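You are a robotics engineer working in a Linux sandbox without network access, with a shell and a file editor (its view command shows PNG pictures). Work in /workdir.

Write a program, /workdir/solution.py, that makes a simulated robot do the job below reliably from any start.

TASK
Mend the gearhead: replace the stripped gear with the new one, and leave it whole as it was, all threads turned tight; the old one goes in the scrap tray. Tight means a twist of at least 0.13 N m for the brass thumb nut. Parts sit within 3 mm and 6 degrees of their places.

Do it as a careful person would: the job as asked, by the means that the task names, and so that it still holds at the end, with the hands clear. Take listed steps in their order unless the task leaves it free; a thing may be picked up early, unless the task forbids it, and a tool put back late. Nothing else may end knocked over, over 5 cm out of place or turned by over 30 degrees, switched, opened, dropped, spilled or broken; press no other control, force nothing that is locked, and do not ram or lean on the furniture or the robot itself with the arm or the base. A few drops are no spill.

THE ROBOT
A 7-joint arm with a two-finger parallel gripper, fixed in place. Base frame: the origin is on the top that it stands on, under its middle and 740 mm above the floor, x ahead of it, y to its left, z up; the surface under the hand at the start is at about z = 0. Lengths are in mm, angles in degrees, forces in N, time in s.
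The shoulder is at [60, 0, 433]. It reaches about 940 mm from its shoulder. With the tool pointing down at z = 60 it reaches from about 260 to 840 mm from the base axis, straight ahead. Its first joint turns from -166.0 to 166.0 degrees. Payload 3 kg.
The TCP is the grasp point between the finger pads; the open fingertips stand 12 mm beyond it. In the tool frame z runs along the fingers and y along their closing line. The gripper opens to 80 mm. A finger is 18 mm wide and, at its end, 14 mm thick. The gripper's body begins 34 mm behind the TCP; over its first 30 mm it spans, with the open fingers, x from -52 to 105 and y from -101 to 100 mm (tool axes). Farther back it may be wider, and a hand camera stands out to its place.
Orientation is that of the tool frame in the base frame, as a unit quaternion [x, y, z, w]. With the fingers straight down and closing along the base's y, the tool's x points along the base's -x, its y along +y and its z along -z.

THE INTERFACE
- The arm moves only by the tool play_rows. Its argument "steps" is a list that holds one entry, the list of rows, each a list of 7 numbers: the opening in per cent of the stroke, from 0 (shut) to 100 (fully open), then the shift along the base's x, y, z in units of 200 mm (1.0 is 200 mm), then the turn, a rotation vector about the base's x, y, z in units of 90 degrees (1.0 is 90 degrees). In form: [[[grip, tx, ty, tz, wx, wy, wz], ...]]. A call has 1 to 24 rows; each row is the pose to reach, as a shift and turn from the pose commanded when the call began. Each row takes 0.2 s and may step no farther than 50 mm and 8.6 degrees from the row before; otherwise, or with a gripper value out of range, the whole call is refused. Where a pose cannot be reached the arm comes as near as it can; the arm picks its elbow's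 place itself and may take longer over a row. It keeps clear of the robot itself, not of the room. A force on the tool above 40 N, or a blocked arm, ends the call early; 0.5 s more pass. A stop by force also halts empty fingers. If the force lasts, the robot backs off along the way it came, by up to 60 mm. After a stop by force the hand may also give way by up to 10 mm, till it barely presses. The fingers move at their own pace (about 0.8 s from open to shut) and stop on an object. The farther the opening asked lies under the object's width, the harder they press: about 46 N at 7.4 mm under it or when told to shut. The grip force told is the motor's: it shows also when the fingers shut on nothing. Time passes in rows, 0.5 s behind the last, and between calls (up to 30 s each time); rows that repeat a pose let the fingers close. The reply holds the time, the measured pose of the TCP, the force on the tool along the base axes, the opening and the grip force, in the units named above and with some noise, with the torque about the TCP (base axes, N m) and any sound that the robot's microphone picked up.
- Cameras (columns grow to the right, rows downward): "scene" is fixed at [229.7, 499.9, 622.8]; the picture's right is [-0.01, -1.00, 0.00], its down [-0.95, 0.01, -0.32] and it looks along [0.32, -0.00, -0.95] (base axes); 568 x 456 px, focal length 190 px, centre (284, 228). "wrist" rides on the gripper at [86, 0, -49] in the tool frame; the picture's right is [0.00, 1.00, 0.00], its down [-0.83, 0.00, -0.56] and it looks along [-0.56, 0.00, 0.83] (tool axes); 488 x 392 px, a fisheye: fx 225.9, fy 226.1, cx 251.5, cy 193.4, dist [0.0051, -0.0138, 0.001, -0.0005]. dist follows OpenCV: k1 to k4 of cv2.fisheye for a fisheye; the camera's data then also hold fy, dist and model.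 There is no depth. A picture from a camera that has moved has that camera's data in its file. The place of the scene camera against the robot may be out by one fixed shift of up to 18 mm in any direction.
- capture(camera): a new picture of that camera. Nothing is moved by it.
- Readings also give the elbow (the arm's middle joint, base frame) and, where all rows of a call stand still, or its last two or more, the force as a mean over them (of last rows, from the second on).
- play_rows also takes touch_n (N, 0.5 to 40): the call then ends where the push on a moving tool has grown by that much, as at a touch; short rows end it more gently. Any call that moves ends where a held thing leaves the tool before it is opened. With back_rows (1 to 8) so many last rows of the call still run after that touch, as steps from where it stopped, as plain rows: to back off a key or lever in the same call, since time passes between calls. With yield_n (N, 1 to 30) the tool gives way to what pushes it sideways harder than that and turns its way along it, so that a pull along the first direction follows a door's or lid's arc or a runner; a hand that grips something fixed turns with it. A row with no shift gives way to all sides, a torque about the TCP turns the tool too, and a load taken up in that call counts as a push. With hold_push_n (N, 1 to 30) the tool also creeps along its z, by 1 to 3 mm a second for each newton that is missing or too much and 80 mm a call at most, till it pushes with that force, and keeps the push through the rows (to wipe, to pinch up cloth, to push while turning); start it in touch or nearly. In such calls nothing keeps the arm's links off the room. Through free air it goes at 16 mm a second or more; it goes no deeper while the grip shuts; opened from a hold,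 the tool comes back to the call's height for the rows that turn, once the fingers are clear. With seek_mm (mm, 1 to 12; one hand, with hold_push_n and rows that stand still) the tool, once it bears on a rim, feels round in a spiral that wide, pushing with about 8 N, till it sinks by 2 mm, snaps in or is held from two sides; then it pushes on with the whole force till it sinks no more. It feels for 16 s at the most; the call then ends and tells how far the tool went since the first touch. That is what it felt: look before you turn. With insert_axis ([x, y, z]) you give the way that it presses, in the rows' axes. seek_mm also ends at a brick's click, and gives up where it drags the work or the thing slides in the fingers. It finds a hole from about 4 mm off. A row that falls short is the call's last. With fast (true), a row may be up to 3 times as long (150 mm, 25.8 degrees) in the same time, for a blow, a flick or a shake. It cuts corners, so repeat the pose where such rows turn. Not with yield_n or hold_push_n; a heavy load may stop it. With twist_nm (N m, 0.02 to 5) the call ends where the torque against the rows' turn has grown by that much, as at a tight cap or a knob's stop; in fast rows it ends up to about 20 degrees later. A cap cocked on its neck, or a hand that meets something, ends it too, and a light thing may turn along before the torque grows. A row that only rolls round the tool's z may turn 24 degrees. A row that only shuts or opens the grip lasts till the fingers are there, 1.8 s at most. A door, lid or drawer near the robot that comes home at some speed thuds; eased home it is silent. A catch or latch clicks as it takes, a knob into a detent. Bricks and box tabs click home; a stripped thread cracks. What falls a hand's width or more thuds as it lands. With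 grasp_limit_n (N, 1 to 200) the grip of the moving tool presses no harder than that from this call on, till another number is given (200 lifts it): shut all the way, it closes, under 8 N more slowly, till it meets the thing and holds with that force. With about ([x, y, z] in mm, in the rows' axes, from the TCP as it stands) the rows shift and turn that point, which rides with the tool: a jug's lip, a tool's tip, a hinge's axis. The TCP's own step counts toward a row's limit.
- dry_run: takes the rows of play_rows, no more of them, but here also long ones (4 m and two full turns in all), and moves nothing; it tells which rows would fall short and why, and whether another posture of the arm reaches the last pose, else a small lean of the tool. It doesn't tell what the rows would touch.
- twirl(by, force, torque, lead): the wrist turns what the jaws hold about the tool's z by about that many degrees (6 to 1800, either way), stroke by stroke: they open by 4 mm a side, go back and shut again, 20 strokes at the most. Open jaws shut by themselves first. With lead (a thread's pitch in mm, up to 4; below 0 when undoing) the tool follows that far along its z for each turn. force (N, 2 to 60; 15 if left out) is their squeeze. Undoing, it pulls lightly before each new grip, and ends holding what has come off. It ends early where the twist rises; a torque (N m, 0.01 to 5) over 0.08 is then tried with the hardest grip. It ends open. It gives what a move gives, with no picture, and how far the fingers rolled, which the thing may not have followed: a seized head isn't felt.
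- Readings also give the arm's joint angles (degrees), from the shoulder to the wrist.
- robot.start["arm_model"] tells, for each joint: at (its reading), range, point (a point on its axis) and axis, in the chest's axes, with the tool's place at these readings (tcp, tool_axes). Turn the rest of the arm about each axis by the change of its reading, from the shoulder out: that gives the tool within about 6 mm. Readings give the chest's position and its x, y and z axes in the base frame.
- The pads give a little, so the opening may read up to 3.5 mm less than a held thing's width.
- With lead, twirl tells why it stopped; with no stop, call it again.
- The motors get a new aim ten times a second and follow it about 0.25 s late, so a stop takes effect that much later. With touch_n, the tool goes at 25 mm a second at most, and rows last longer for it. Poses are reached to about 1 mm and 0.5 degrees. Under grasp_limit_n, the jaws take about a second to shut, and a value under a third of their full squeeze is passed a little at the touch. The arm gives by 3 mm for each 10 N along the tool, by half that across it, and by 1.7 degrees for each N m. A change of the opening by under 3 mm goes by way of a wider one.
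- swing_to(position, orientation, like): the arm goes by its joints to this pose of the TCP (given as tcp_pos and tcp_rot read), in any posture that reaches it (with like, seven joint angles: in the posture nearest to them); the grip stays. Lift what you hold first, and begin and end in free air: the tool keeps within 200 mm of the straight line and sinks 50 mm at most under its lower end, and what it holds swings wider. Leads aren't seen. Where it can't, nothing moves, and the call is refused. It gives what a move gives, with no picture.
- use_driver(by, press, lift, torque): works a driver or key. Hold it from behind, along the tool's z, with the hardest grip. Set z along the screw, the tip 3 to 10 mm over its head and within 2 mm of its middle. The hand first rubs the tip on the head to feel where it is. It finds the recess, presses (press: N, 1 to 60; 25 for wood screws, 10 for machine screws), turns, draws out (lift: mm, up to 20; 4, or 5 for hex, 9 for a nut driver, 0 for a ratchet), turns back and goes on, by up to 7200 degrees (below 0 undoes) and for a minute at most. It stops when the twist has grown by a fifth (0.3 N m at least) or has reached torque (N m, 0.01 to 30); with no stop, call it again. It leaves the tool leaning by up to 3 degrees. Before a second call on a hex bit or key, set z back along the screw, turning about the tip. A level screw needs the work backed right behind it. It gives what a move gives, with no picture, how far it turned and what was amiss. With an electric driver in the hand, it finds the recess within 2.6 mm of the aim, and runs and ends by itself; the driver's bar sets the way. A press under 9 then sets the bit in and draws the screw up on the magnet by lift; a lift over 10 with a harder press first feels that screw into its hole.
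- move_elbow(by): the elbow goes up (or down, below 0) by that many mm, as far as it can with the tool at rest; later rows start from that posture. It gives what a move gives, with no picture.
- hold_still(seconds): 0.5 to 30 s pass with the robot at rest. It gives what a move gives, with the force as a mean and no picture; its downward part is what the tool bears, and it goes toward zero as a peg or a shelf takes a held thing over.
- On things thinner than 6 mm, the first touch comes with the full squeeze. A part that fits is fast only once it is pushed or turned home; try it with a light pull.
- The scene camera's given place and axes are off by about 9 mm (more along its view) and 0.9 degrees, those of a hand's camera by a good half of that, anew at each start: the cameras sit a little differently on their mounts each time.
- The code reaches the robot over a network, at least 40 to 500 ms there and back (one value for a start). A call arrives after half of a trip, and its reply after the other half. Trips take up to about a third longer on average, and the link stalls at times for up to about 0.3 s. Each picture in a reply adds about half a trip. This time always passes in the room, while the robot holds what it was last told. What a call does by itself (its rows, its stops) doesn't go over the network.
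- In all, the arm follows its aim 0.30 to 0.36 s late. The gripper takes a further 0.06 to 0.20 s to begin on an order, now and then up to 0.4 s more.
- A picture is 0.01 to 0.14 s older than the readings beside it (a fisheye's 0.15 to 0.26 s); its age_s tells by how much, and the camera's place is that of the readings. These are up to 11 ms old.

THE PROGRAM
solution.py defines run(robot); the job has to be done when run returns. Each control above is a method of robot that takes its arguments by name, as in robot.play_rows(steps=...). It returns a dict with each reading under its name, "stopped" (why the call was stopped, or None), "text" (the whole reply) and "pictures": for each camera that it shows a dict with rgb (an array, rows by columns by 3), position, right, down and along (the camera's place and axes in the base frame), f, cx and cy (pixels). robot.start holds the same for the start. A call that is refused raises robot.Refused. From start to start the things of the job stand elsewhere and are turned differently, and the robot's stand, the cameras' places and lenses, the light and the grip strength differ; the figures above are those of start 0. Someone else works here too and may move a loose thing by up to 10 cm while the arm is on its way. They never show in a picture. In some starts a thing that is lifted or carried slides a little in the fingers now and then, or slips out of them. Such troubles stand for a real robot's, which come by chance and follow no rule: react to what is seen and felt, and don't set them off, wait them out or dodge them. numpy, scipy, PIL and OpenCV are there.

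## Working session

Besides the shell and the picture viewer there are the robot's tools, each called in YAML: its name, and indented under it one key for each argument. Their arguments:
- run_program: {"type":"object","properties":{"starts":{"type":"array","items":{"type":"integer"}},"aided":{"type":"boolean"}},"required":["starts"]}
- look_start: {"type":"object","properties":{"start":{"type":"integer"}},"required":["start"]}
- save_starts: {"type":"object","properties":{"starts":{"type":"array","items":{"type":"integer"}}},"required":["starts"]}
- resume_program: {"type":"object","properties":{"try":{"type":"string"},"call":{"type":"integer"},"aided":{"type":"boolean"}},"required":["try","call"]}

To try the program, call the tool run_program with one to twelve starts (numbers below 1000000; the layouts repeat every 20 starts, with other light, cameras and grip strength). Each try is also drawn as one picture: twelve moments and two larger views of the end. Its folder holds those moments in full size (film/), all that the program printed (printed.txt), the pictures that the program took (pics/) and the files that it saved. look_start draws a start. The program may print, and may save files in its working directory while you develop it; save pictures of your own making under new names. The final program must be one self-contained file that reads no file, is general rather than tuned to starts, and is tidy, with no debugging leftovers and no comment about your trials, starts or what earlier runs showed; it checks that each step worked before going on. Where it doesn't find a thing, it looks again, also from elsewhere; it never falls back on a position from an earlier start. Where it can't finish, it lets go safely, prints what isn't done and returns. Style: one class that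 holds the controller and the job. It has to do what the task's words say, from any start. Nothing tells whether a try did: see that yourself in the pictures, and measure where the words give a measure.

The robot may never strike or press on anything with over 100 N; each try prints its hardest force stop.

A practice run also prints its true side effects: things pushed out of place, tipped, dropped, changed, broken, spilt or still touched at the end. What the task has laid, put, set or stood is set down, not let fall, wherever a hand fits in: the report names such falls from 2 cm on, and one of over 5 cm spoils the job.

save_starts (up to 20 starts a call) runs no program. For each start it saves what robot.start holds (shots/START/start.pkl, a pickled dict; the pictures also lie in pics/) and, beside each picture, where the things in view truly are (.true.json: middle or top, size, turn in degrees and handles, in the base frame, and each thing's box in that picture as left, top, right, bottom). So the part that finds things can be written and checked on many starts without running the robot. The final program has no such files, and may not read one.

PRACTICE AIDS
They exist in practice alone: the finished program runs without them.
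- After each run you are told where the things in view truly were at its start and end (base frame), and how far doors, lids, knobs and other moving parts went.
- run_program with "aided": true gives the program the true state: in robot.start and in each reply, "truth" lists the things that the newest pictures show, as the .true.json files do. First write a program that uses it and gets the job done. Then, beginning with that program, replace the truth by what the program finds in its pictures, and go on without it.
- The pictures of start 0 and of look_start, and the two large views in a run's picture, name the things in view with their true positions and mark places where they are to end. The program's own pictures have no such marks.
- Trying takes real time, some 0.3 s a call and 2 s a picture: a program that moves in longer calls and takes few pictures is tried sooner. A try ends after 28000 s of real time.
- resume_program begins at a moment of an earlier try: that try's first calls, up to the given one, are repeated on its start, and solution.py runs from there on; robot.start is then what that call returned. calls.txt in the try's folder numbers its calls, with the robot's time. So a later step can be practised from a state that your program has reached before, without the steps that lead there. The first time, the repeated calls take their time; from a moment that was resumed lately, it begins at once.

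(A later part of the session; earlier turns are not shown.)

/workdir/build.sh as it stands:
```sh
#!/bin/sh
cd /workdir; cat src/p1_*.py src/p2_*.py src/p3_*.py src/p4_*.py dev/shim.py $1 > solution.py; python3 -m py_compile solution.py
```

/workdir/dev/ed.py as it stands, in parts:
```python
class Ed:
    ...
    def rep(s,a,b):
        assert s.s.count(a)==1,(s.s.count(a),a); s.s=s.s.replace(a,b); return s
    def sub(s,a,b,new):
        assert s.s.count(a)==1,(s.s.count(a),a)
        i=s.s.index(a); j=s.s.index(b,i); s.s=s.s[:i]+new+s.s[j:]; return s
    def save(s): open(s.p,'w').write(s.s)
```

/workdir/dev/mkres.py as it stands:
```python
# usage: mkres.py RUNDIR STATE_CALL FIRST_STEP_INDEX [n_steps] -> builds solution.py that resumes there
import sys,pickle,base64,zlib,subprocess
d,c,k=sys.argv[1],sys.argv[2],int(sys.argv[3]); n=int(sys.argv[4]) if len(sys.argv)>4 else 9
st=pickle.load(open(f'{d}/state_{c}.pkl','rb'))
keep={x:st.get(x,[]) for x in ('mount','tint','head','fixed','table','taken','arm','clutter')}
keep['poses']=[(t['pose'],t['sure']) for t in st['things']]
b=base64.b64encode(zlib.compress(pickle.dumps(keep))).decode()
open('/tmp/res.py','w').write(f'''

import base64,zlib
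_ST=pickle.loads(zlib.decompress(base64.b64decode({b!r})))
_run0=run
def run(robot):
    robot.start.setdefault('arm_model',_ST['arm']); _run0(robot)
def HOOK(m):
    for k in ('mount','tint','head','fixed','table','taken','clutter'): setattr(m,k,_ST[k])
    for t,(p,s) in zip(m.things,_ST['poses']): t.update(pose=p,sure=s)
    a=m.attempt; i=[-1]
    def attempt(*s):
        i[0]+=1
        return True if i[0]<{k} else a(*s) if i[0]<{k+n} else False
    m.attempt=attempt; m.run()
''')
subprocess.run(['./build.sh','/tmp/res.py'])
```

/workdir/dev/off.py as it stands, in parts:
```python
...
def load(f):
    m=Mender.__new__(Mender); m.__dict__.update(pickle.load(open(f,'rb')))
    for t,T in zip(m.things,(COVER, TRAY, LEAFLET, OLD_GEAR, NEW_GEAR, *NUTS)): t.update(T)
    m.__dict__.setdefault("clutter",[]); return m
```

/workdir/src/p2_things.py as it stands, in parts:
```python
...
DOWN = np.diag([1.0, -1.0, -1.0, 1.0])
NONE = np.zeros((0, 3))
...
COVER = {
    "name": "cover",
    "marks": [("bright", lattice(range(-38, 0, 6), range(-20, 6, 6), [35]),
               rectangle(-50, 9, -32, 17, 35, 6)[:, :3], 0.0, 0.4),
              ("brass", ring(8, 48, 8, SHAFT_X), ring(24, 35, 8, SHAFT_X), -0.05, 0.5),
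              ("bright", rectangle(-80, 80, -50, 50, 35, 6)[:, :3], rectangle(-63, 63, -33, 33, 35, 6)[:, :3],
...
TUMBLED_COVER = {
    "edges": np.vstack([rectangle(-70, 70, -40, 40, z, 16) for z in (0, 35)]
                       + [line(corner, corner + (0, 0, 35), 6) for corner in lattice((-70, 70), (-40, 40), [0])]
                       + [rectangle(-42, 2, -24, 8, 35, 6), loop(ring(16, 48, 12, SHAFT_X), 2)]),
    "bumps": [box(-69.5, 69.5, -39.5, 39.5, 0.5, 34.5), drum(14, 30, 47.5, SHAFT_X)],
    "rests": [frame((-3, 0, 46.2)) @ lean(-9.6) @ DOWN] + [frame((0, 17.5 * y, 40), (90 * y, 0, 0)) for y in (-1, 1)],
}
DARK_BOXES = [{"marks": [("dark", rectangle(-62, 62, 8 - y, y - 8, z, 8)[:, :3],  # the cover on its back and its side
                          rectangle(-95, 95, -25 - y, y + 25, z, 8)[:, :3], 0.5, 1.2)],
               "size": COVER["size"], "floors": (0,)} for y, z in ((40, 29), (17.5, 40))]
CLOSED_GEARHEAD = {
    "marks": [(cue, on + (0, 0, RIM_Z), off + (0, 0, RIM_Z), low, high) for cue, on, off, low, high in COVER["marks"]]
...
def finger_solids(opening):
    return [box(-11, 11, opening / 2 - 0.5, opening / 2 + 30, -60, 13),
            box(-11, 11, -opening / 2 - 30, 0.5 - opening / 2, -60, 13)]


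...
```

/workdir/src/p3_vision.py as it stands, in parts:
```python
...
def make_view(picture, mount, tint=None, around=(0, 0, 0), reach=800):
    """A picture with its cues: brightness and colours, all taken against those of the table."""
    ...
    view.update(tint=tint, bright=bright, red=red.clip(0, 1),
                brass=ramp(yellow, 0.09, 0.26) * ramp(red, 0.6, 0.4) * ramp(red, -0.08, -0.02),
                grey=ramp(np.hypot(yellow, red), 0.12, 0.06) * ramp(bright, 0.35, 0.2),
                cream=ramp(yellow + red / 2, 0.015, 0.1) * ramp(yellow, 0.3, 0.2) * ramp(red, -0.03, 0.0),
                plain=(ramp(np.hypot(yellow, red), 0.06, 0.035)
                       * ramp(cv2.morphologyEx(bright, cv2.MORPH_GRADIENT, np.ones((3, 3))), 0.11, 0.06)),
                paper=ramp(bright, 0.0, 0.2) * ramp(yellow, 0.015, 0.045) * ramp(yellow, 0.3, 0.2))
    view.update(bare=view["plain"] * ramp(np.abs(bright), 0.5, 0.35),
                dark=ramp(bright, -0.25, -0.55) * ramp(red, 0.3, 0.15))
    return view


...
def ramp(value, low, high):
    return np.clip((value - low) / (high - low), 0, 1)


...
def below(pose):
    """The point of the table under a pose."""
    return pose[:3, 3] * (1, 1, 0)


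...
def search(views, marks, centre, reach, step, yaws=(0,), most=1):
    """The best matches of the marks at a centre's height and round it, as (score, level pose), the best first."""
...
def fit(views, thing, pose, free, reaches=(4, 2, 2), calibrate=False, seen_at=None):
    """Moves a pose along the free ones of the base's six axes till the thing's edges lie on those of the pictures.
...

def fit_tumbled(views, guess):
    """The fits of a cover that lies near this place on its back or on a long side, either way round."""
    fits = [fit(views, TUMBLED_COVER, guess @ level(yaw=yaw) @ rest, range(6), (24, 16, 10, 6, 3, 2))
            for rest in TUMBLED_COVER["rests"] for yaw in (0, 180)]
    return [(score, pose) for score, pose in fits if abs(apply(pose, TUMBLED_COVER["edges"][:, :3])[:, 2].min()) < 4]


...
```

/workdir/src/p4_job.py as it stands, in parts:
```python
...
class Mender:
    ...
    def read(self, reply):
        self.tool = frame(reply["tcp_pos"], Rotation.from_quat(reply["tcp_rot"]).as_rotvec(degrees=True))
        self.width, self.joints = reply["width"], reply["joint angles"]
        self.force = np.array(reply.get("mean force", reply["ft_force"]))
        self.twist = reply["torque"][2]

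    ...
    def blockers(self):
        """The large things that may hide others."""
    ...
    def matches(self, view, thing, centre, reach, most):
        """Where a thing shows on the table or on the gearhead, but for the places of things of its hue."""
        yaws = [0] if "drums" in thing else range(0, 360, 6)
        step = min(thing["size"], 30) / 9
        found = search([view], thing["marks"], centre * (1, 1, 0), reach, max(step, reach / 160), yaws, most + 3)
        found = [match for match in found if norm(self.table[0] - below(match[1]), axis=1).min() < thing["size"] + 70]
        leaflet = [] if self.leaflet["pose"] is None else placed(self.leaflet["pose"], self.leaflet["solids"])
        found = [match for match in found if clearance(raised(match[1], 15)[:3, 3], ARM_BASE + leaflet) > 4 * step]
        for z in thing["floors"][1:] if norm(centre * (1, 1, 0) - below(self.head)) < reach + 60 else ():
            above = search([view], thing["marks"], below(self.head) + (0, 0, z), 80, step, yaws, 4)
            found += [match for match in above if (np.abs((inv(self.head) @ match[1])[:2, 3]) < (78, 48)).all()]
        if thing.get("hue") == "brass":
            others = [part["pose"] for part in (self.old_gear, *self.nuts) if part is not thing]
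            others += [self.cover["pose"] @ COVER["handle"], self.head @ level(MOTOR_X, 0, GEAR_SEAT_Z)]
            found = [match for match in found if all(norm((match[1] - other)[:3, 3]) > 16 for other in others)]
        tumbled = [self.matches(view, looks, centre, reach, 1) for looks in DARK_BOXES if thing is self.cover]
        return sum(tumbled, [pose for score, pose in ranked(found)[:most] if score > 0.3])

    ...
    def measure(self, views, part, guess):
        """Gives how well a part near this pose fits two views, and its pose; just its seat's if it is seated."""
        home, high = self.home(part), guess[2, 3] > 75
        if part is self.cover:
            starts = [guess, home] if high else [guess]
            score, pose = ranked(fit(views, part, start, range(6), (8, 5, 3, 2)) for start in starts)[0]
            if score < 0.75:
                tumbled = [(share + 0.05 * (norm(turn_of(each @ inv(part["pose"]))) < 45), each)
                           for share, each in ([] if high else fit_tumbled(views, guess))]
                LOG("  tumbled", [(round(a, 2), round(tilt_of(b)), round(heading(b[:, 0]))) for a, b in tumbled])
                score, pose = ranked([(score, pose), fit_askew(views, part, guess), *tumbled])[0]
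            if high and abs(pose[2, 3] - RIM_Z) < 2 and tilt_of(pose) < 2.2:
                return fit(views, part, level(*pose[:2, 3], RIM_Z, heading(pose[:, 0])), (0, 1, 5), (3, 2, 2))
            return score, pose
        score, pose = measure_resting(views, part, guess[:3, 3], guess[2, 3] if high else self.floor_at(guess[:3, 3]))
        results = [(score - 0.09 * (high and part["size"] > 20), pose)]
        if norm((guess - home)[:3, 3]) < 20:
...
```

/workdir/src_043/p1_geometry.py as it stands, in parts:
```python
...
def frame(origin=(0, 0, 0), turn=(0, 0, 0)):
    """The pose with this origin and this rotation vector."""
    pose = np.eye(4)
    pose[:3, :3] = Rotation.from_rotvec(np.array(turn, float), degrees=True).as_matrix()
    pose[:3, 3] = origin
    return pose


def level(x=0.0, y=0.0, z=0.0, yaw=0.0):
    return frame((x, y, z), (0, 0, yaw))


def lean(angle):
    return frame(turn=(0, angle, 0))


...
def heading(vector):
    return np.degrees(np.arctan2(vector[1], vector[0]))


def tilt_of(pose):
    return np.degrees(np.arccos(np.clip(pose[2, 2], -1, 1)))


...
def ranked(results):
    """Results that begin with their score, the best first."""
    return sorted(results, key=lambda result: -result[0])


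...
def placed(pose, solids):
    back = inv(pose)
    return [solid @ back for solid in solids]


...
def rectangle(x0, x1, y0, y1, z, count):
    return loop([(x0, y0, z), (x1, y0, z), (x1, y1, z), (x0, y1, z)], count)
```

```bash
cd /workdir && cat > /tmp/e.py <<'E'
import sys; sys.path.insert(0,'dev')
from ed import Ed
e=Ed('p2_things.py')
e.sub('''    "rests": [frame((-3''','CLOSED_GEARHEAD = {','''}


def dark_box(half_width, bottom, top, rests):
    """A way in which the tumbled cover can lie: how it then looks from afar, and the poses that look so."""
    inside = np.vstack([rectangle(-64, 64, 6 - half_width, half_width - 6, z, 6)[:, :3] for z in (bottom, top)])
    around = rectangle(-90, 90, -20 - half_width, half_width + 20, (bottom + top) / 2, 8)[:, :3]
    return {"marks": [("dark", inside, NONE, 0.7, 1.2), ("dark", inside, around, 0.2, 0.7)],
            "size": COVER["size"], "floors": (0,), "rests": rests}


TUMBLES = [dark_box(40, 18, 42, [frame((-3, 0, 46.2)) @ lean(-9.6) @ DOWN]),
           dark_box(17.5, 6, 74, [frame((0, 17.5 * side, 40), (90 * side, 0, 0)) for side in (-1, 1)])]
''').save()
e=Ed('p3_vision.py')
e.rep('ramp(bright, -0.25, -0.55)','ramp(bright, -0.15, -0.4)')
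e.sub('def fit_tumbled(views, guess):','    return [(score, pose) for score, pose in fits','''def fit_tumbled(views, centre):
    """The fits of a cover that lies near this place on its back or on a long side, either way round."""
    fits = []
    for tumble in TUMBLES:
        score, place = search(views, tumble["marks"], centre, 70, 3, range(0, 180, 4))[0]
        fits += [fit(views, TUMBLED_COVER, place @ level(yaw=yaw) @ rest, range(6), (24, 16, 10, 6, 3, 2))
                 for rest in tumble["rests"] for yaw in (0, 180) if score > 0.2]
''').save()
e=Ed('p4_job.py')
e.rep('for looks in DARK_BOXES if','for looks in TUMBLES if').rep('fit_tumbled(views, guess))]','fit_tumbled(views, below(guess)))]').save()
E
python3 /tmp/e.py; cat > dev/t46.py <<'E'
exec(open('dev/off.py').read())
P=pickle.load(open('runs/044_start258/log.pkl','rb'))
U=pickle.load(open('dev/u258.pkl','rb'))
m=load('runs/042_start258/state_173.pkl')
def V(e):
    v=make_view(e['pic'],e['mount'],e['tint'],below(e['tool']),250)
    v.update(fingers=placed(e['tool'], finger_solids(e['width'])), blockers=m.blockers()); return v
def f(l): return [(round(float(s),2),*p[:2,3].round().astype(int).tolist(),round(tilt_of(p)),round(heading(p[:,0]))) for s,p in l]
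for k in (0,5,24,26,27,35,43,60,64,67,71,72):
    v=V(P[k]); print(k,[f(search([v],T['marks'],below(P[k]['tool']),400,3.3,range(0,360,6),2)) for T in TUMBLES])
for a,b in ((24,25),(24,26),(71,72),(27,24),(26,72),(43,35)):
    print(a,b,f(ranked(fit_tumbled([V(P[a]),V(P[b])],np.array([461,-102,0.])))))
for a,b in ((0,3),(0,4),(14,16),(14,17),(18,20)):
    print(a,b,f(ranked(fit_tumbled([V(P[a]),V(P[b])],np.array([420,-190,0.])))))
for a,b in ((95,97),(229,231),(291,292),(295,297)):
    print(a,b,f(ranked(fit_tumbled([V(U[a]),V(U[b])],np.array([420,-190,0.])))))
for a,b,c in ((28,29,(730,-350,0)),(59,61,(730,-350,0)),(76,77,(450,-140,0))):
    print(a,b,f(ranked(fit_tumbled([V(P[a]),V(P[b])],np.array(c,float)))))
E
python3 dev/t46.py
```

```text
0 [[(0.7, 411, -171, 0, 168), (0.0, 68, -666, 0, 0)], [(0.61, 418, -194, 0, 0), (0.0, 68, -666, 0, 0)]]
5 [[(0.7, 413, -172, 0, 168), (0.0, 69, -667, 0, 0)], [(0.62, 416, -199, 0, 0), (0.0, 69, -667, 0, 0)]]
24 [[(0.33, 457, -281, 0, 0), (0.0, 77, -555, 0, 0)], [(0.51, 473, -96, 0, 150), (0.05, 374, -268, 0, -174)]]
26 [[(0.59, 461, -91, 0, 150), (0.34, 273, -77, 0, 0)], [(0.37, 455, -64, 0, -18), (0.18, 273, -71, 0, 180)]]
27 [[(0.0, 78, -555, 0, 0), (0.0, 78, -555, 0, 0)], [(0.69, 467, -93, 0, 150), (0.32, 461, -271, 0, 0)]]
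35 [[(0.69, 472, -77, 0, 150), (0.0, 59, -731, 0, 0)], [(0.61, 462, -100, 0, -30), (0.26, 350, -348, 0, -144)]]
43 [[(0.34, 192, -161, 0, 66), (0.07, 459, -86, 0, 168)], [(0.67, 456, -86, 0, 156), (0.36, 456, -270, 0, 0)]]
60 [[(0.31, 589, -407, 0, 180), (0.19, 1107, -397, 0, -90)], [(0.42, 582, -390, 0, -84), (0.06, 1107, -413, 0, -84)]]
64 [[(0.65, 470, -84, 0, 150), (0.0, 210, -688, 0, 0)], [(0.62, 477, -84, 0, 150), (0.04, 790, -688, 0, 42)]]
67 [[(0.66, 472, -88, 0, 150), (0.0, 191, -675, 0, 0)], [(0.66, 469, -81, 0, 150), (0.0, 191, -675, 0, 0)]]
71 [[(0.58, 477, -70, 0, -18), (0.29, 586, 138, 0, 90)], [(0.3, 477, -50, 0, -120), (0.12, 490, -192, 0, -102)]]
72 [[(0.1, 366, 282, 0, -78), (0.06, 442, -285, 0, 180)], [(0.25, 455, -269, 0, 180), (0.2, 369, -120, 0, -132)]]
24 25 [(0.81, 461, -102, 90, 150), (0.74, 478, -72, 90, -30), (0.74, 478, -72, 90, 150), (0.63, 461, -102, 90, -30)]
24 26 [(0.85, 461, -102, 90, 150), (0.81, 478, -72, 90, -30), (0.8, 478, -72, 90, 150), (0.67, 461, -102, 90, -30)]
71 72 [(0.92, 461, -102, 90, -30), (0.92, 461, -102, 90, 150), (0.74, 478, -72, 90, -30), (0.72, 478, -72, 90, 150)]
27 24 [(0.82, 461, -102, 90, 150), (0.71, 478, -73, 89, 150), (0.64, 459, -106, 96, -30), (0.64, 476, -76, 84, -30)]
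26 72 [(0.62, 477, -75, 86, 149), (0.53, 477, -76, 88, -32), (0.41, 459, -103, 92, 146), (0.33, 457, -107, 89, -36)]
43 35 [(0.91, 461, -103, 90, 150), (0.85, 461, -103, 90, -30), (0.73, 478, -73, 90, -30), (0.72, 478, -73, 90, 150)]
0 3 [(0.88, 417, -165, 171, 173)]
0 4 [(0.88, 417, -164, 171, 173)]
14 16 [(0.82, 417, -164, 170, 173), (0.37, 418, -172, 90, 3), (0.34, 419, -208, 91, 2), (0.31, 420, -208, 90, -177)]
14 17 [(0.82, 418, -164, 170, 173)]
18 20 [(0.82, 417, -164, 171, 173)]
95 97 [(0.85, 417, -164, 171, 173)]
229 231 [(0.82, 417, -164, 171, 173), (0.21, 413, -258, 96, -87), (0.19, 372, -257, 82, -93), (0.17, 374, -259, 80, 88)]
291 292 [(0.87, 417, -165, 171, 173)]
295 297 [(0.83, 417, -164, 171, 173)]
28 29 []
59 61 []
76 77 []
```

```bash
cd /workdir && python3 dev/mkres.py runs/042_start258 173 6 1
```

```text
(no output)
```

resume_program:
  try: "042_start258"
  call: 173

```text
start 258: the program ran to its end; ended at 543 s after 77 calls; force stops 0; side effects: none; picture: runs/045_start258/film.png
truly, at the start (base frame, mm): steel output gear middle [456.0, -320.0, 134.0], turned 180.0 degrees; new gear middle [249.0, -213.0, 17.0], turned -8.0 degrees; gearhead cover middle [480.0, -320.0, 130.0], turned 180.0 degrees; brass thumb nut middle [536.0, -347.0, 153.0], turned 180.0 degrees; brass thumb nut middle [424.0, -293.0, 153.0], turned 180.0 degrees; scrap tray top [730.0, -360.0, 4.0], turned 180.0 degrees; dirty worm wheel middle [160.0, -220.0, 14.0], turned -167.0 degrees; gearhead case middle [480.0, -320.0, 83.0], turned 180.0 degrees; leaflet middle [425.0, -571.0, 133.0], turned -176.0 degrees
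truly, at the end (base frame, mm): steel output gear middle [457.0, -320.0, 134.0], turned 180.0 degrees; gearhead cover middle [481.0, -319.0, 130.0], turned 180.0 degrees; brass thumb nut middle [631.0, -230.0, 12.0], turned 169.0 degrees; brass thumb nut middle [315.0, -292.0, 12.0], turned -68.0 degrees; stripped gear middle [709.0, -359.0, 21.0], turned -165.0 degrees; scrap tray top [730.0, -360.0, 4.0], turned 180.0 degrees; gearhead case middle [480.0, -320.0, 83.0], turned 180.0 degrees; leaflet middle [425.0, -571.0, 133.0], turned -176.0 degrees; scrap tray middle [730.0, -360.0, 20.0], turned 180.0 degrees; mounting block middle [620.0, -140.0, 10.0], turned -167.0 degrees
Not done: tighten the first thumb nut; tighten the second thumb nut
sim 543 s, real 259 s, cpu 14
```

```bash
cd /workdir; sed 's/np.float64//g' runs/045_start258/log.txt | cut -c1-150 | grep -v "tumbled \[\]" | head -50
```

```text
[0 0s p-1] STEP put the cover back
[4 405s p1] locate cover 0.353 [ 482.17 -319.57   97.17] 3.112
[6 408s p2] locate cover 0.366 [ 488.1  -319.73  101.08] 10.038
[8 411s p3]   tumbled [((0.84), 171, 173)]
[8 411s p3] locate cover 0.841 [ 417.33 -164.49   45.77] 170.583
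[8 411s p3] turn_over ((86.02930109995089), array([-34.12,  12.42,   0.  ])) 2.500 55 47.088
[13 424s p4] sighting cover 0.707 [ 417.63 -165.7    45.77] [ 0.3 -1.2  0. ]
[19 434s p5] untwist skipped -44.000 0.000 84.818
[21 440s p6] park [464.95 -95.76   0.  ] 0 0
[23 444s p6] set_down -1.882
[25 447s p6] untwist skipped 41.800 0.000 68.548
[31 459s p8] locate cover 0.200 [ 586.16 -202.87    7.76] 46.647
[33 462s p9]   tumbled [((0.77), 90, 150), ((0.64), 90, -30), ((0.88), 90, 150), ((0.77), 90, -30)]
[33 462s p9] locate cover 0.875 [ 460.17 -101.36   39.99] 90.074
[33 462s p9] turn_over ((-120.0951955724977), array([-56.28,  32.67,   0.  ])) 32.000 -25 31.304
[36 472s p10] sighting cover 0.877 [ 459.83 -101.51   39.99] [-0.33 -0.15  0.  ]
[43 484s p12] park [ 449.95 -140.76    0.  ] 0 220
[45 488s p12] set_down -0.892
[52 498s p14] locate cover 0.900 [ 450.8  -141.32   -0.47] 0.113
[54 500s p15] sighting cover 0.851 [ 450.91 -140.94   -0.47] [0.11 0.39 0.  ]
[61 513s p17] slide cover [ 0.36  0.39 -0.05] [ 0.07  0.18 -0.04]
[68 522s p17] seat 36.773 [ 1.   0.2 -0.4]
[69 532s p17] seek -0.397 [ 1.56  0.44 -0.4 ]
[70 533s p17] seat -0.397 [1.1 0.1 0.9]
[76 541s p19] locate cover 0.918 [ 480.88 -320.26  106.  ] 0.000
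```

```bash
cd /workdir && rm -rf src_045 && cp -r src src_045 && ./build.sh
```

```text
(no output)
```

run_program:
  starts: [280,281,282,283,284,285,286,287,288,289,290,291]

```text
start 280: the program ran to its end; ended at 623 s after 283 calls; force stops 0; side effects: none; picture: runs/046_start280/film.png
truly, at the start (base frame, mm): steel output gear middle [270.0, 457.0, 134.0], turned -90.0 degrees; new gear middle [509.0, 240.0, 17.0], turned -29.0 degrees; gearhead cover middle [270.0, 480.0, 130.0], turned -90.0 degrees; brass thumb nut middle [297.0, 536.0, 153.0], turned -90.0 degrees; brass thumb nut middle [243.0, 424.0, 153.0], turned -90.0 degrees; scrap tray top [310.0, 730.0, 4.0], turned -90.0 degrees; leaflet middle [483.0, 536.0, 133.0], turned -90.0 degrees
truly, at the end (base frame, mm): steel output gear middle [270.0, 456.0, 134.0], turned -90.0 degrees; gearhead cover middle [270.0, 479.0, 130.0], turned -89.0 degrees; brass thumb nut middle [297.0, 536.0, 153.0], turned 70.0 degrees; brass thumb nut middle [243.0, 424.0, 153.0], turned 54.0 degrees; stripped gear middle [311.0, 706.0, 21.0], turned -45.0 degrees; scrap tray top [310.0, 730.0, 4.0], turned -90.0 degrees; gearhead case middle [270.0, 480.0, 83.0], turned -90.0 degrees; leaflet middle [483.0, 536.0, 133.0], turned -90.0 degrees; dirty worm wheel middle [170.0, 160.0, 14.0], turned -77.0 degrees; mounting block middle [90.0, 620.0, 10.0], turned -77.0 degrees
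A thumb nut is tight at 0.24 N m.
A thumb nut is tight at 0.31 N m.
The gearhead is mended.
sim 623 s, real 1782 s, cpu 24

start 281: the program ran to its end; ended at 1250 s after 561 calls; force stops 0; side effects: none; picture: runs/046_start281/film.png
truly, at the start (base frame, mm): steel output gear middle [270.0, 407.0, 134.0], turned -90.0 degrees; new gear middle [378.0, 393.0, 17.0], turned 160.0 degrees; gearhead cover middle [270.0, 430.0, 130.0], turned -90.0 degrees; brass thumb nut middle [297.0, 486.0, 153.0], turned -90.0 degrees; brass thumb nut middle [243.0, 374.0, 153.0], turned -90.0 degrees; scrap tray top [310.0, 680.0, 4.0], turned -90.0 degrees; gearhead case middle [270.0, 430.0, 83.0], turned -90.0 degrees; leaflet middle [527.0, 412.0, 133.0], turned -90.0 degrees; mounting block middle [90.0, 570.0, 10.0], turned -77.0 degrees; scrap tray middle [310.0, 680.0, 20.0], turned -90.0 degrees
truly, at the end (base frame, mm): steel output gear middle [263.0, 370.0, 142.0], turned -93.0 degrees; gearhead cover middle [267.0, 393.0, 136.0], turned -100.0 degrees; brass thumb nut middle [304.0, 445.0, 154.0], turned 70.0 degrees; brass thumb nut middle [196.0, 518.0, 12.0], turned 49.0 degrees; stripped gear middle [310.0, 678.0, 21.0], turned -150.0 degrees; scrap tray top [310.0, 680.0, 4.0], turned -90.0 degrees; gearhead case middle [264.0, 390.0, 89.0], turned -99.0 degrees; leaflet middle [527.0, 412.0, 133.0], turned -90.0 degrees; mounting block middle [90.0, 570.0, 10.0], turned -77.0 degrees; dirty worm wheel middle [170.0, 110.0, 14.0], turned -77.0 degrees; scrap tray middle [310.0, 680.0, 20.0], turned -90.0 degrees
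A thumb nut is tight at 0.29 N m.
Trying to tighten the second thumb nut: the thumb nut has left the fingers.
Trying to tighten the second thumb nut: the thumb nut sticks.
Trying to tighten the second thumb nut: the thumb nut has left the fingers.
Trying to tighten the second thumb nut: the thumb nut is not where it was.
A thumb nut is tight at 0.24 N m.
Trying to tighten the second thumb nut: the thumb nut is not home.
Trying to tighten the second thumb nut: the thumb nut does not get tight.
Trying to tighten the second thumb nut: the thumb nut is not where it was.
Trying to tighten the second thumb nut: the thumb nut does not go home.
Trying to tighten the second thumb nut: the thumb nut does not go home.
Trying to tighten the second thumb nut: the thumb nut has left the fingers.
Trying to tighten the second thumb nut: the fingers met something on their way to the thumb nut.
Not done: tighten the second thumb nut
sim 1250 s, real 3049 s, cpu 65

start 282: the program ran to its end; ended at 992 s after 399 calls; force stops 0; side effects: none; picture: runs/046_start282/film.png
truly, at the start (base frame, mm): steel output gear middle [356.0, -270.0, 134.0], turned 180.0 degrees; new gear middle [320.0, -124.0, 17.0], turned 149.0 degrees; gearhead cover middle [380.0, -270.0, 130.0], turned 180.0 degrees; brass thumb nut middle [436.0, -297.0, 153.0], turned 180.0 degrees; brass thumb nut middle [324.0, -243.0, 153.0], turned 180.0 degrees; scrap tray top [630.0, -310.0, 4.0], turned 180.0 degrees; gearhead case middle [380.0, -270.0, 83.0], turned 180.0 degrees; mounting block middle [520.0, -90.0, 10.0], turned -167.0 degrees; scrap tray middle [630.0, -310.0, 20.0], turned 180.0 degrees
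truly, at the end (base frame, mm): steel output gear middle [356.0, -270.0, 134.0], turned -179.0 degrees; gearhead cover middle [379.0, -269.0, 130.0], turned -180.0 degrees; brass thumb nut middle [435.0, -297.0, 153.0], turned -126.0 degrees; brass thumb nut middle [323.0, -243.0, 153.0], turned -3.0 degrees; stripped gear middle [630.0, -310.0, 21.0], turned 121.0 degrees; scrap tray top [630.0, -310.0, 4.0], turned 180.0 degrees; gearhead case middle [379.0, -270.0, 83.0], turned 180.0 degrees; dirty worm wheel middle [60.0, -170.0, 14.0], turned -167.0 degrees; leaflet middle [499.0, -506.0, 133.0], turned -174.0 degrees; mounting block middle [520.0, -90.0, 10.0], turned -167.0 degrees
A thumb nut is tight at 0.26 N m.
Trying to tighten the second thumb nut: the thumb nut has left the fingers.
Trying to tighten the second thumb nut: the thumb nut does not go home.
Trying to tighten the second thumb nut: the thumb nut has left the fingers.
A thumb nut is tight at 0.31 N m.
The gearhead is mended.
sim 992 s, real 2439 s, cpu 44

start 283: the program ran to its end; ended at 744 s after 341 calls; force stops 0; side effects: none; picture: runs/046_start283/film.png
truly, at the start (base frame, mm): steel output gear middle [493.0, 220.0, 134.0], turned 0.0 degrees; new gear middle [689.0, 122.0, 17.0], turned 161.0 degrees; gearhead cover middle [470.0, 220.0, 130.0], turned 0.0 degrees; brass thumb nut middle [414.0, 247.0, 153.0], turned 0.0 degrees; brass thumb nut middle [526.0, 193.0, 153.0], turned 0.0 degrees; scrap tray top [220.0, 260.0, 4.0], turned 0.0 degrees; gearhead case middle [470.0, 220.0, 83.0], turned 0.0 degrees; scrap tray middle [220.0, 260.0, 20.0], turned 0.0 degrees; leaflet middle [535.0, 469.0, 133.0], turned 2.0 degrees; mounting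 block middle [330.0, 40.0, 10.0], turned 13.0 degrees
truly, at the end (base frame, mm): steel output gear middle [493.0, 219.0, 134.0], turned 0.0 degrees; gearhead cover middle [469.0, 220.0, 130.0], turned -1.0 degrees; brass thumb nut middle [414.0, 247.0, 153.0], turned -76.0 degrees; brass thumb nut middle [525.0, 193.0, 153.0], turned 110.0 degrees; stripped gear middle [219.0, 262.0, 21.0], turned 0.0 degrees; scrap tray top [220.0, 260.0, 4.0], turned 0.0 degrees; gearhead case middle [469.0, 220.0, 83.0], turned 0.0 degrees; mounting block middle [330.0, 40.0, 10.0], turned 13.0 degrees; leaflet middle [535.0, 469.0, 133.0], turned 2.0 degrees; dirty worm wheel middle [790.0, 120.0, 14.0], turned 13.0 degrees
Trying to take off the second thumb nut: the thumb nut has left the fingers.
Trying to tighten the first thumb nut: the thumb nut has left the fingers.
Trying to tighten the first thumb nut: the thumb nut has left the fingers.
A thumb nut is tight at 0.28 N m.
A thumb nut is tight at 0.26 N m.
The gearhead is mended.
sim 744 s, real 2110 s, cpu 30

start 284: the program ran to its end; ended at 669 s after 264 calls; force stops 0; side effects: none; picture: runs/046_start284/film.png
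truly, at the start (base frame, mm): steel output gear middle [320.0, 407.0, 134.0], turned -90.0 degrees; new gear middle [267.0, 262.0, 17.0], turned 131.0 degrees; gearhead cover middle [320.0, 430.0, 130.0], turned -90.0 degrees; brass thumb nut middle [347.0, 486.0, 153.0], turned -90.0 degrees; brass thumb nut middle [293.0, 374.0, 153.0], turned -90.0 degrees; scrap tray top [360.0, 680.0, 4.0], turned -90.0 degrees; leaflet middle [537.0, 348.0, 133.0], turned -93.0 degrees; gearhead case middle [320.0, 430.0, 83.0], turned -90.0 degrees; dirty worm wheel middle [220.0, 110.0, 14.0], turned -77.0 degrees
truly, at the end (base frame, mm): steel output gear middle [319.0, 406.0, 134.0], turned -90.0 degrees; gearhead cover middle [320.0, 430.0, 130.0], turned -90.0 degrees; brass thumb nut middle [347.0, 486.0, 153.0], turned -85.0 degrees; brass thumb nut middle [293.0, 374.0, 153.0], turned 9.0 degrees; stripped gear middle [359.0, 680.0, 21.0], turned -30.0 degrees; scrap tray top [360.0, 680.0, 4.0], turned -90.0 degrees; gearhead case middle [320.0, 430.0, 83.0], turned -90.0 degrees; leaflet middle [537.0, 348.0, 133.0], turned -93.0 degrees; dirty worm wheel middle [220.0, 110.0, 14.0], turned -77.0 degrees; mounting block middle [140.0, 570.0, 10.0], turned -77.0 degrees
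A thumb nut is tight at 0.31 N m.
A thumb nut is tight at 0.26 N m.
The gearhead is mended.
sim 669 s, real 1837 s, cpu 25

start 285: the program ran to its end; ended at 661 s after 262 calls; force stops 0; side effects: none; picture: runs/046_start285/film.png
truly, at the start (base frame, mm): steel output gear middle [320.0, 357.0, 134.0], turned -90.0 degrees; new gear middle [140.0, 403.0, 17.0], turned -42.0 degrees; gearhead cover middle [320.0, 380.0, 130.0], turned -90.0 degrees; brass thumb nut middle [347.0, 436.0, 153.0], turned -90.0 degrees; brass thumb nut middle [293.0, 324.0, 153.0], turned -90.0 degrees; scrap tray top [360.0, 630.0, 4.0], turned -90.0 degrees; mounting block middle [140.0, 520.0, 10.0], turned -77.0 degrees
truly, at the end (base frame, mm): steel output gear middle [320.0, 356.0, 134.0], turned -90.0 degrees; gearhead cover middle [320.0, 380.0, 130.0], turned -91.0 degrees; brass thumb nut middle [347.0, 436.0, 153.0], turned -43.0 degrees; brass thumb nut middle [293.0, 324.0, 153.0], turned 104.0 degrees; stripped gear middle [360.0, 631.0, 21.0], turned -30.0 degrees; scrap tray top [360.0, 630.0, 4.0], turned -90.0 degrees; gearhead case middle [320.0, 380.0, 83.0], turned -90.0 degrees; dirty worm wheel middle [220.0, 60.0, 14.0], turned -77.0 degrees; leaflet middle [580.0, 427.0, 133.0], turned -90.0 degrees; mounting block middle [140.0, 520.0, 10.0], turned -77.0 degrees
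A thumb nut is tight at 0.29 N m.
A thumb nut is tight at 0.28 N m.
The gearhead is mended.
sim 661 s, real 1835 s, cpu 24

start 286: the program ran to its end; ended at 632 s after 283 calls; force stops 0; side effects: none; picture: runs/046_start286/film.png
truly, at the start (base frame, mm): steel output gear middle [320.0, 457.0, 134.0], turned -90.0 degrees; new gear middle [399.0, 318.0, 18.0], turned -73.0 degrees; gearhead cover middle [320.0, 480.0, 130.0], turned -90.0 degrees; brass thumb nut middle [347.0, 536.0, 153.0], turned -90.0 degrees; brass thumb nut middle [293.0, 424.0, 153.0], turned -90.0 degrees; scrap tray top [360.0, 730.0, 4.0], turned -90.0 degrees; gearhead case middle [320.0, 480.0, 83.0], turned -90.0 degrees; leaflet middle [576.0, 426.0, 133.0], turned -88.0 degrees; dirty worm wheel middle [220.0, 160.0, 14.0], turned -77.0 degrees
truly, at the end (base frame, mm): steel output gear middle [320.0, 456.0, 134.0], turned -90.0 degrees; gearhead cover middle [320.0, 480.0, 130.0], turned -90.0 degrees; brass thumb nut middle [347.0, 536.0, 153.0], turned -23.0 degrees; brass thumb nut middle [293.0, 424.0, 153.0], turned 132.0 degrees; stripped gear middle [358.0, 713.0, 21.0], turned -60.0 degrees; scrap tray top [360.0, 730.0, 4.0], turned -90.0 degrees; gearhead case middle [320.0, 480.0, 83.0], turned -90.0 degrees; leaflet middle [576.0, 426.0, 133.0], turned -88.0 degrees; dirty worm wheel middle [220.0, 160.0, 14.0], turned -77.0 degrees; mounting block middle [140.0, 620.0, 10.0], turned -77.0 degrees
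A thumb nut is tight at 0.24 N m.
A thumb nut is tight at 0.32 N m.
The gearhead is mended.
sim 632 s, real 1801 s, cpu 24

start 287: the program ran to its end; ended at 701 s after 288 calls; force stops 0; side effects: none; picture: runs/046_start287/film.png
truly, at the start (base frame, mm): steel output gear middle [220.0, 457.0, 134.0], turned -90.0 degrees; new gear middle [332.0, 577.0, 17.0], turned -176.0 degrees; gearhead cover middle [220.0, 480.0, 130.0], turned -90.0 degrees; brass thumb nut middle [247.0, 536.0, 153.0], turned -90.0 degrees; brass thumb nut middle [193.0, 424.0, 153.0], turned -90.0 degrees; scrap tray top [260.0, 730.0, 4.0], turned -90.0 degrees; gearhead case middle [220.0, 480.0, 83.0], turned -90.0 degrees; leaflet middle [483.0, 473.0, 133.0], turned -89.0 degrees; mounting block middle [40.0, 620.0, 10.0], turned -77.0 degrees; scrap tray middle [260.0, 730.0, 20.0], turned -90.0 degrees
truly, at the end (base frame, mm): steel output gear middle [220.0, 456.0, 134.0], turned -90.0 degrees; gearhead cover middle [220.0, 479.0, 130.0], turned -91.0 degrees; brass thumb nut middle [247.0, 536.0, 153.0], turned 131.0 degrees; brass thumb nut middle [193.0, 424.0, 153.0], turned 68.0 degrees; stripped gear middle [261.0, 710.0, 21.0], turned -90.0 degrees; scrap tray top [260.0, 730.0, 4.0], turned -90.0 degrees; gearhead case middle [220.0, 480.0, 83.0], turned -90.0 degrees; leaflet middle [483.0, 473.0, 133.0], turned -89.0 degrees; dirty worm wheel middle [120.0, 160.0, 14.0], turned -77.0 degrees; mounting block middle [40.0, 620.0, 10.0], turned -77.0 degrees
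A thumb nut is tight at 0.31 N m.
A thumb nut is tight at 0.30 N m.
The gearhead is mended.
sim 701 s, real 1996 s, cpu 26

start 288: the program ran to its end; ended at 834 s after 364 calls; force stops 0; side effects: none; picture: runs/046_start288/film.png
truly, at the start (base frame, mm): steel output gear middle [478.0, 26.0, 134.0], turned -135.0 degrees; new gear middle [395.0, 160.0, 17.0], turned 84.0 degrees; gearhead cover middle [495.0, 43.0, 130.0], turned -135.0 degrees; brass thumb nut middle [554.0, 63.0, 153.0], turned -135.0 degrees; brass thumb nut middle [436.0, 22.0, 153.0], turned -135.0 degrees; scrap tray top [700.0, 191.0, 4.0], turned -135.0 degrees; gearhead case middle [495.0, 43.0, 83.0], turned -135.0 degrees; mounting block middle [467.0, 269.0, 10.0], turned -122.0 degrees; scrap tray middle [700.0, 191.0, 20.0], turned -135.0 degrees; leaflet middle [642.0, -120.0, 133.0], turned -135.0 degrees
truly, at the end (base frame, mm): steel output gear middle [478.0, 27.0, 134.0], turned -135.0 degrees; gearhead cover middle [495.0, 43.0, 130.0], turned -136.0 degrees; brass thumb nut middle [554.0, 63.0, 153.0], turned 88.0 degrees; brass thumb nut middle [436.0, 23.0, 153.0], turned -40.0 degrees; stripped gear middle [720.0, 212.0, 21.0], turned 175.0 degrees; scrap tray top [700.0, 191.0, 4.0], turned -135.0 degrees; gearhead case middle [495.0, 43.0, 83.0], turned -135.0 degrees; leaflet middle [642.0, -120.0, 133.0], turned -135.0 degrees; dirty worm wheel middle [198.0, -113.0, 14.0], turned -122.0 degrees; mounting block middle [467.0, 269.0, 10.0], turned -122.0 degrees
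Trying to put the stripped gear in the scrap tray: the stripped gear has left the fingers.
Trying to fit the new gear: the new gear has left the fingers.
Trying to put the cover back: the cover has left the fingers.
A thumb nut is tight at 0.27 N m.
A thumb nut is tight at 0.28 N m.
The gearhead is mended.
sim 834 s, real 2147 s, cpu 45

start 289: the program ran to its end; ended at 1095 s after 467 calls; force stops 0; side effects: none; picture: runs/046_start289/film.png
truly, at the start (base frame, mm): steel output gear middle [270.0, 457.0, 134.0], turned -90.0 degrees; new gear middle [379.0, 404.0, 17.0], turned -127.0 degrees; gearhead cover middle [270.0, 480.0, 130.0], turned -90.0 degrees; brass thumb nut middle [297.0, 536.0, 153.0], turned -90.0 degrees; brass thumb nut middle [243.0, 424.0, 153.0], turned -90.0 degrees; scrap tray top [310.0, 730.0, 4.0], turned -90.0 degrees; leaflet middle [534.0, 492.0, 133.0], turned -90.0 degrees; gearhead case middle [270.0, 480.0, 83.0], turned -90.0 degrees; dirty worm wheel middle [170.0, 160.0, 14.0], turned -77.0 degrees
truly, at the end (base frame, mm): steel output gear middle [270.0, 457.0, 134.0], turned -90.0 degrees; gearhead cover middle [271.0, 481.0, 130.0], turned -90.0 degrees; brass thumb nut middle [297.0, 536.0, 153.0], turned -150.0 degrees; brass thumb nut middle [243.0, 424.0, 153.0], turned -9.0 degrees; stripped gear middle [310.0, 708.0, 21.0], turned -60.0 degrees; scrap tray top [310.0, 730.0, 4.0], turned -90.0 degrees; gearhead case middle [270.0, 480.0, 83.0], turned -90.0 degrees; leaflet middle [534.0, 492.0, 133.0], turned -90.0 degrees; dirty worm wheel middle [170.0, 160.0, 14.0], turned -77.0 degrees; mounting block middle [90.0, 620.0, 10.0], turned -77.0 degrees
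Trying to fit the new gear: the new gear has left the fingers.
Trying to tighten the first thumb nut: the thumb nut is not where it was.
A thumb nut is tight at 0.29 N m.
A thumb nut is tight at 0.34 N m.
The gearhead is mended.
sim 1095 s, real 2646 s, cpu 46

start 290: the program ran to its end; ended at 714 s after 333 calls; force stops 0; side effects: none; picture: runs/046_start290/film.png
truly, at the start (base frame, mm): steel output gear middle [270.0, 407.0, 134.0], turned -90.0 degrees; new gear middle [263.0, 153.0, 17.0], turned -99.0 degrees; gearhead cover middle [270.0, 430.0, 130.0], turned -90.0 degrees; brass thumb nut middle [297.0, 486.0, 153.0], turned -90.0 degrees; brass thumb nut middle [243.0, 374.0, 153.0], turned -90.0 degrees; scrap tray top [310.0, 680.0, 4.0], turned -90.0 degrees; mounting block middle [90.0, 570.0, 10.0], turned -77.0 degrees; gearhead case middle [270.0, 430.0, 83.0], turned -90.0 degrees
truly, at the end (base frame, mm): steel output gear middle [269.0, 407.0, 134.0], turned -90.0 degrees; gearhead cover middle [269.0, 431.0, 130.0], turned -90.0 degrees; brass thumb nut middle [297.0, 486.0, 153.0], turned 59.0 degrees; brass thumb nut middle [243.0, 374.0, 153.0], turned -39.0 degrees; stripped gear middle [309.0, 678.0, 21.0], turned -150.0 degrees; scrap tray top [310.0, 680.0, 4.0], turned -90.0 degrees; gearhead case middle [270.0, 430.0, 83.0], turned -90.0 degrees; leaflet middle [525.0, 367.0, 133.0], turned -91.0 degrees; dirty worm wheel middle [170.0, 110.0, 14.0], turned -77.0 degrees; mounting block middle [90.0, 570.0, 10.0], turned -77.0 degrees
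Trying to take off the first thumb nut: the thumb nut has left the fingers.
Trying to take off the cover: the cover has left the fingers.
Trying to fit the new gear: the new gear has left the fingers.
A thumb nut is tight at 0.26 N m.
A thumb nut is tight at 0.27 N m.
The gearhead is mended.
sim 714 s, real 1976 s, cpu 43

start 291: the program ran to its end; ended at 805 s after 343 calls; force stops 0; side effects: none; picture: runs/046_start291/film.png
truly, at the start (base frame, mm): steel output gear middle [514.0, 132.0, 134.0], turned -135.0 degrees; new gear middle [430.0, 278.0, 17.0], turned 101.0 degrees; gearhead cover middle [530.0, 148.0, 130.0], turned -135.0 degrees; brass thumb nut middle [589.0, 169.0, 153.0], turned -135.0 degrees; brass thumb nut middle [472.0, 128.0, 153.0], turned -135.0 degrees; scrap tray top [735.0, 297.0, 4.0], turned -135.0 degrees; leaflet middle [646.0, -36.0, 133.0], turned -137.0 degrees; dirty worm wheel middle [233.0, -7.0, 14.0], turned -122.0 degrees
truly, at the end (base frame, mm): steel output gear middle [513.0, 132.0, 134.0], turned -136.0 degrees; gearhead cover middle [530.0, 148.0, 130.0], turned -136.0 degrees; brass thumb nut middle [588.0, 169.0, 153.0], turned 125.0 degrees; brass thumb nut middle [471.0, 128.0, 153.0], turned 87.0 degrees; stripped gear middle [738.0, 295.0, 21.0], turned -90.0 degrees; scrap tray top [735.0, 297.0, 4.0], turned -135.0 degrees; gearhead case middle [530.0, 148.0, 83.0], turned -135.0 degrees; leaflet middle [646.0, -36.0, 133.0], turned -137.0 degrees; dirty worm wheel middle [233.0, -7.0, 14.0], turned -122.0 degrees; mounting block middle [502.0, 375.0, 10.0], turned -122.0 degrees
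Trying to tighten the first thumb nut: the thumb nut has left the fingers.
A thumb nut is tight at 0.32 N m.
A thumb nut is tight at 0.26 N m.
The gearhead is mended.
sim 805 s, real 2097 s, cpu 32
```

```bash
cd /workdir; sed 's/np.float64//g' runs/046_start281/log.txt | awk '/STEP tighten the second/{f=1} f' | cut -c1-150 | head -60
```

```text
[261 594s p48] STEP tighten the second thumb nut
[265 600s p50]   results [(0.8, 0)]
[265 600s p50] locate thumb nut 0.798 [-14.81 550.28   0.  ] 0.000
[267 603s p51] sighting thumb nut 0.865 [-14.81 550.28   0.  ] [0. 0. 0.]
[274 616s p52] TROUBLE the thumb nut has left the fingers
[276 621s p52] STEP tighten the second thumb nut
[281 627s p54]   at home 0.176 [-1.04  3.99 -0.75]
[281 627s p54]   results [(0.64, 90), (0.22, 0), (0.45, 142)]
[281 627s p54] locate thumb nut 0.639 [257.1  416.15 150.8 ] 90.000
[281 627s p54] fetch ((19.999999999999996), array([0., 0., 0.])) 29.435 0.000 3.578
[283 633s p55] sighting thumb nut 0.296 [255.1  414.77 150.8 ] [-2.   -1.38  0.  ]
[289 641s p56] TROUBLE the thumb nut sticks
[291 644s p56] TROUBLE the thumb nut has left the fingers
[293 649s p56] STEP tighten the second thumb nut
[297 653s p58]   at home 0.226 [-11.15  13.88 -19.  ]
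[297 653s p58]   results [(0.56, 90), (0.27, 0), (0.41, 38)]
[297 653s p58] locate thumb nut 0.556 [261.44 405.63 150.8 ] 90.000
[297 653s p58] fetch ((59.99999999999999), array([0., 0., 0.])) 29.583 0.000 2.899
[299 660s p59] sighting thumb nut 0.394 [256.57 396.88 150.8 ] [-4.88 -8.75  0.  ]
[299 660s p59] TROUBLE the thumb nut is not where it was
[300 663s p59] STEP tighten the second thumb nut
[304 668s p61]   results [(0.76, 0)]
[304 668s p61] locate thumb nut 0.762 [130.32 482.51   0.  ] 0.000
[309 681s p62] sighting thumb nut 0.789 [130.07 482.51   0.  ] [-0.25  0.    0.  ]
[318 699s p64] slide thumb nut [-0.01  0.   -0.  ] [-0.   -2.25 -0.  ]
[322 705s p64] seat 2.202 [-1.4  1.1  1. ]
[323 722s p64] seek 1.401 [ 2.97 -1.93  1.4 ]
[324 724s p64] seat 1.400 [-1.   0.4  1.1]
[327 728s p64] snug 0 -0.020 -145.243
[337 743s p64] tighten True [0.08, 0.08, 0.13, 0.23, 0.22, 0.26]
[342 748s p66]   at home 0.718 [-1.55  4.61  7.75]
[342 748s p66]   results [(0.5, 0), (0.76, 0)]
[342 748s p66] locate thumb nut 0.758 [247.75 375.72 148.75] 0.000
[342 748s p66] TROUBLE the thumb nut is not home
[343 752s p66] STEP tighten the second thumb nut
[347 756s p68]   at home 0.627 [-1.43  5.11  8.25]
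[347 756s p68]   results [(0.44, 0), (0.67, 0), (0.53, 8)]
[347 756s p68] locate thumb nut 0.667 [248.25 375.6  149.25] 0.000
[349 760s p69] sighting thumb nut 0.299 [249.25 375.85 149.25] [1.   0.25 0.  ]
[359 773s p71] slide thumb nut [-0.27  0.    0.23] [ 0.  -4.5  0. ]
[363 780s p71] seat 1.650 [-0.8  0.4  0.4]
[364 797s p71] seek 1.749 [ 0.35 -1.69  1.75]
[365 798s p71] seat 1.749 [-0.7 -0.4  1.3]
[366 806s p71] seek 1.449 [2.45 4.51 1.45]
[367 808s p71] seat 1.449 [-1.3 -0.3  1.1]
[370 812s p71] snug 0 0.200 -149.031
[389 838s p71] tighten False [0.05, 0.18, 0.17, 0.15, 0.07, 0.05, 0.1, 0.05, 0.12, 0.1, 0.05, 0.24, 0.0, 0.05, 0.09]
[415 948s p71] TROUBLE the thumb nut does not get tight
[416 950s p71] STEP tighten the second thumb nut
[421 956s p73]   at home 0.143 [1.47 2.89 4.5 ]
[421 956s p73]   results [(0.07, 90), (0.18, 0), (0.6, 175)]
[421 956s p73] locate thumb nut 0.604 [269.62 399.79 162.44] 175.000
[421 956s p73] stand_up ((-100.0), array([24.62, -4.34,  0.  ])) 15.000 50.000 2.075
[423 978s p74] sighting thumb nut 0.213 [274.62 420.17 162.44] [ 5.   20.38  0.  ]
[423 978s p74] TROUBLE the thumb nut is not where it was
[424 981s p74] STEP tighten the second thumb nut
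[425 983s p74] straighten [55.0, 3.1, 16.8, 152.3, 91.8, 2.4, -99.8] 60 [[(61.52859190990746), 0.0, 0, 120.0, 91.8, 2.4, -99.8], [(61.52859190990746),
[431 994s p76]   results [(0.7, 90)]
[431 994s p76] locate thumb nut 0.704 [155.95 363.92   9.8 ] 90.000
[431 994s p76] stand_up ((165.0), array([ -3.24, -12.07,  -0.  ])) 24.000 0.000 22.122
```

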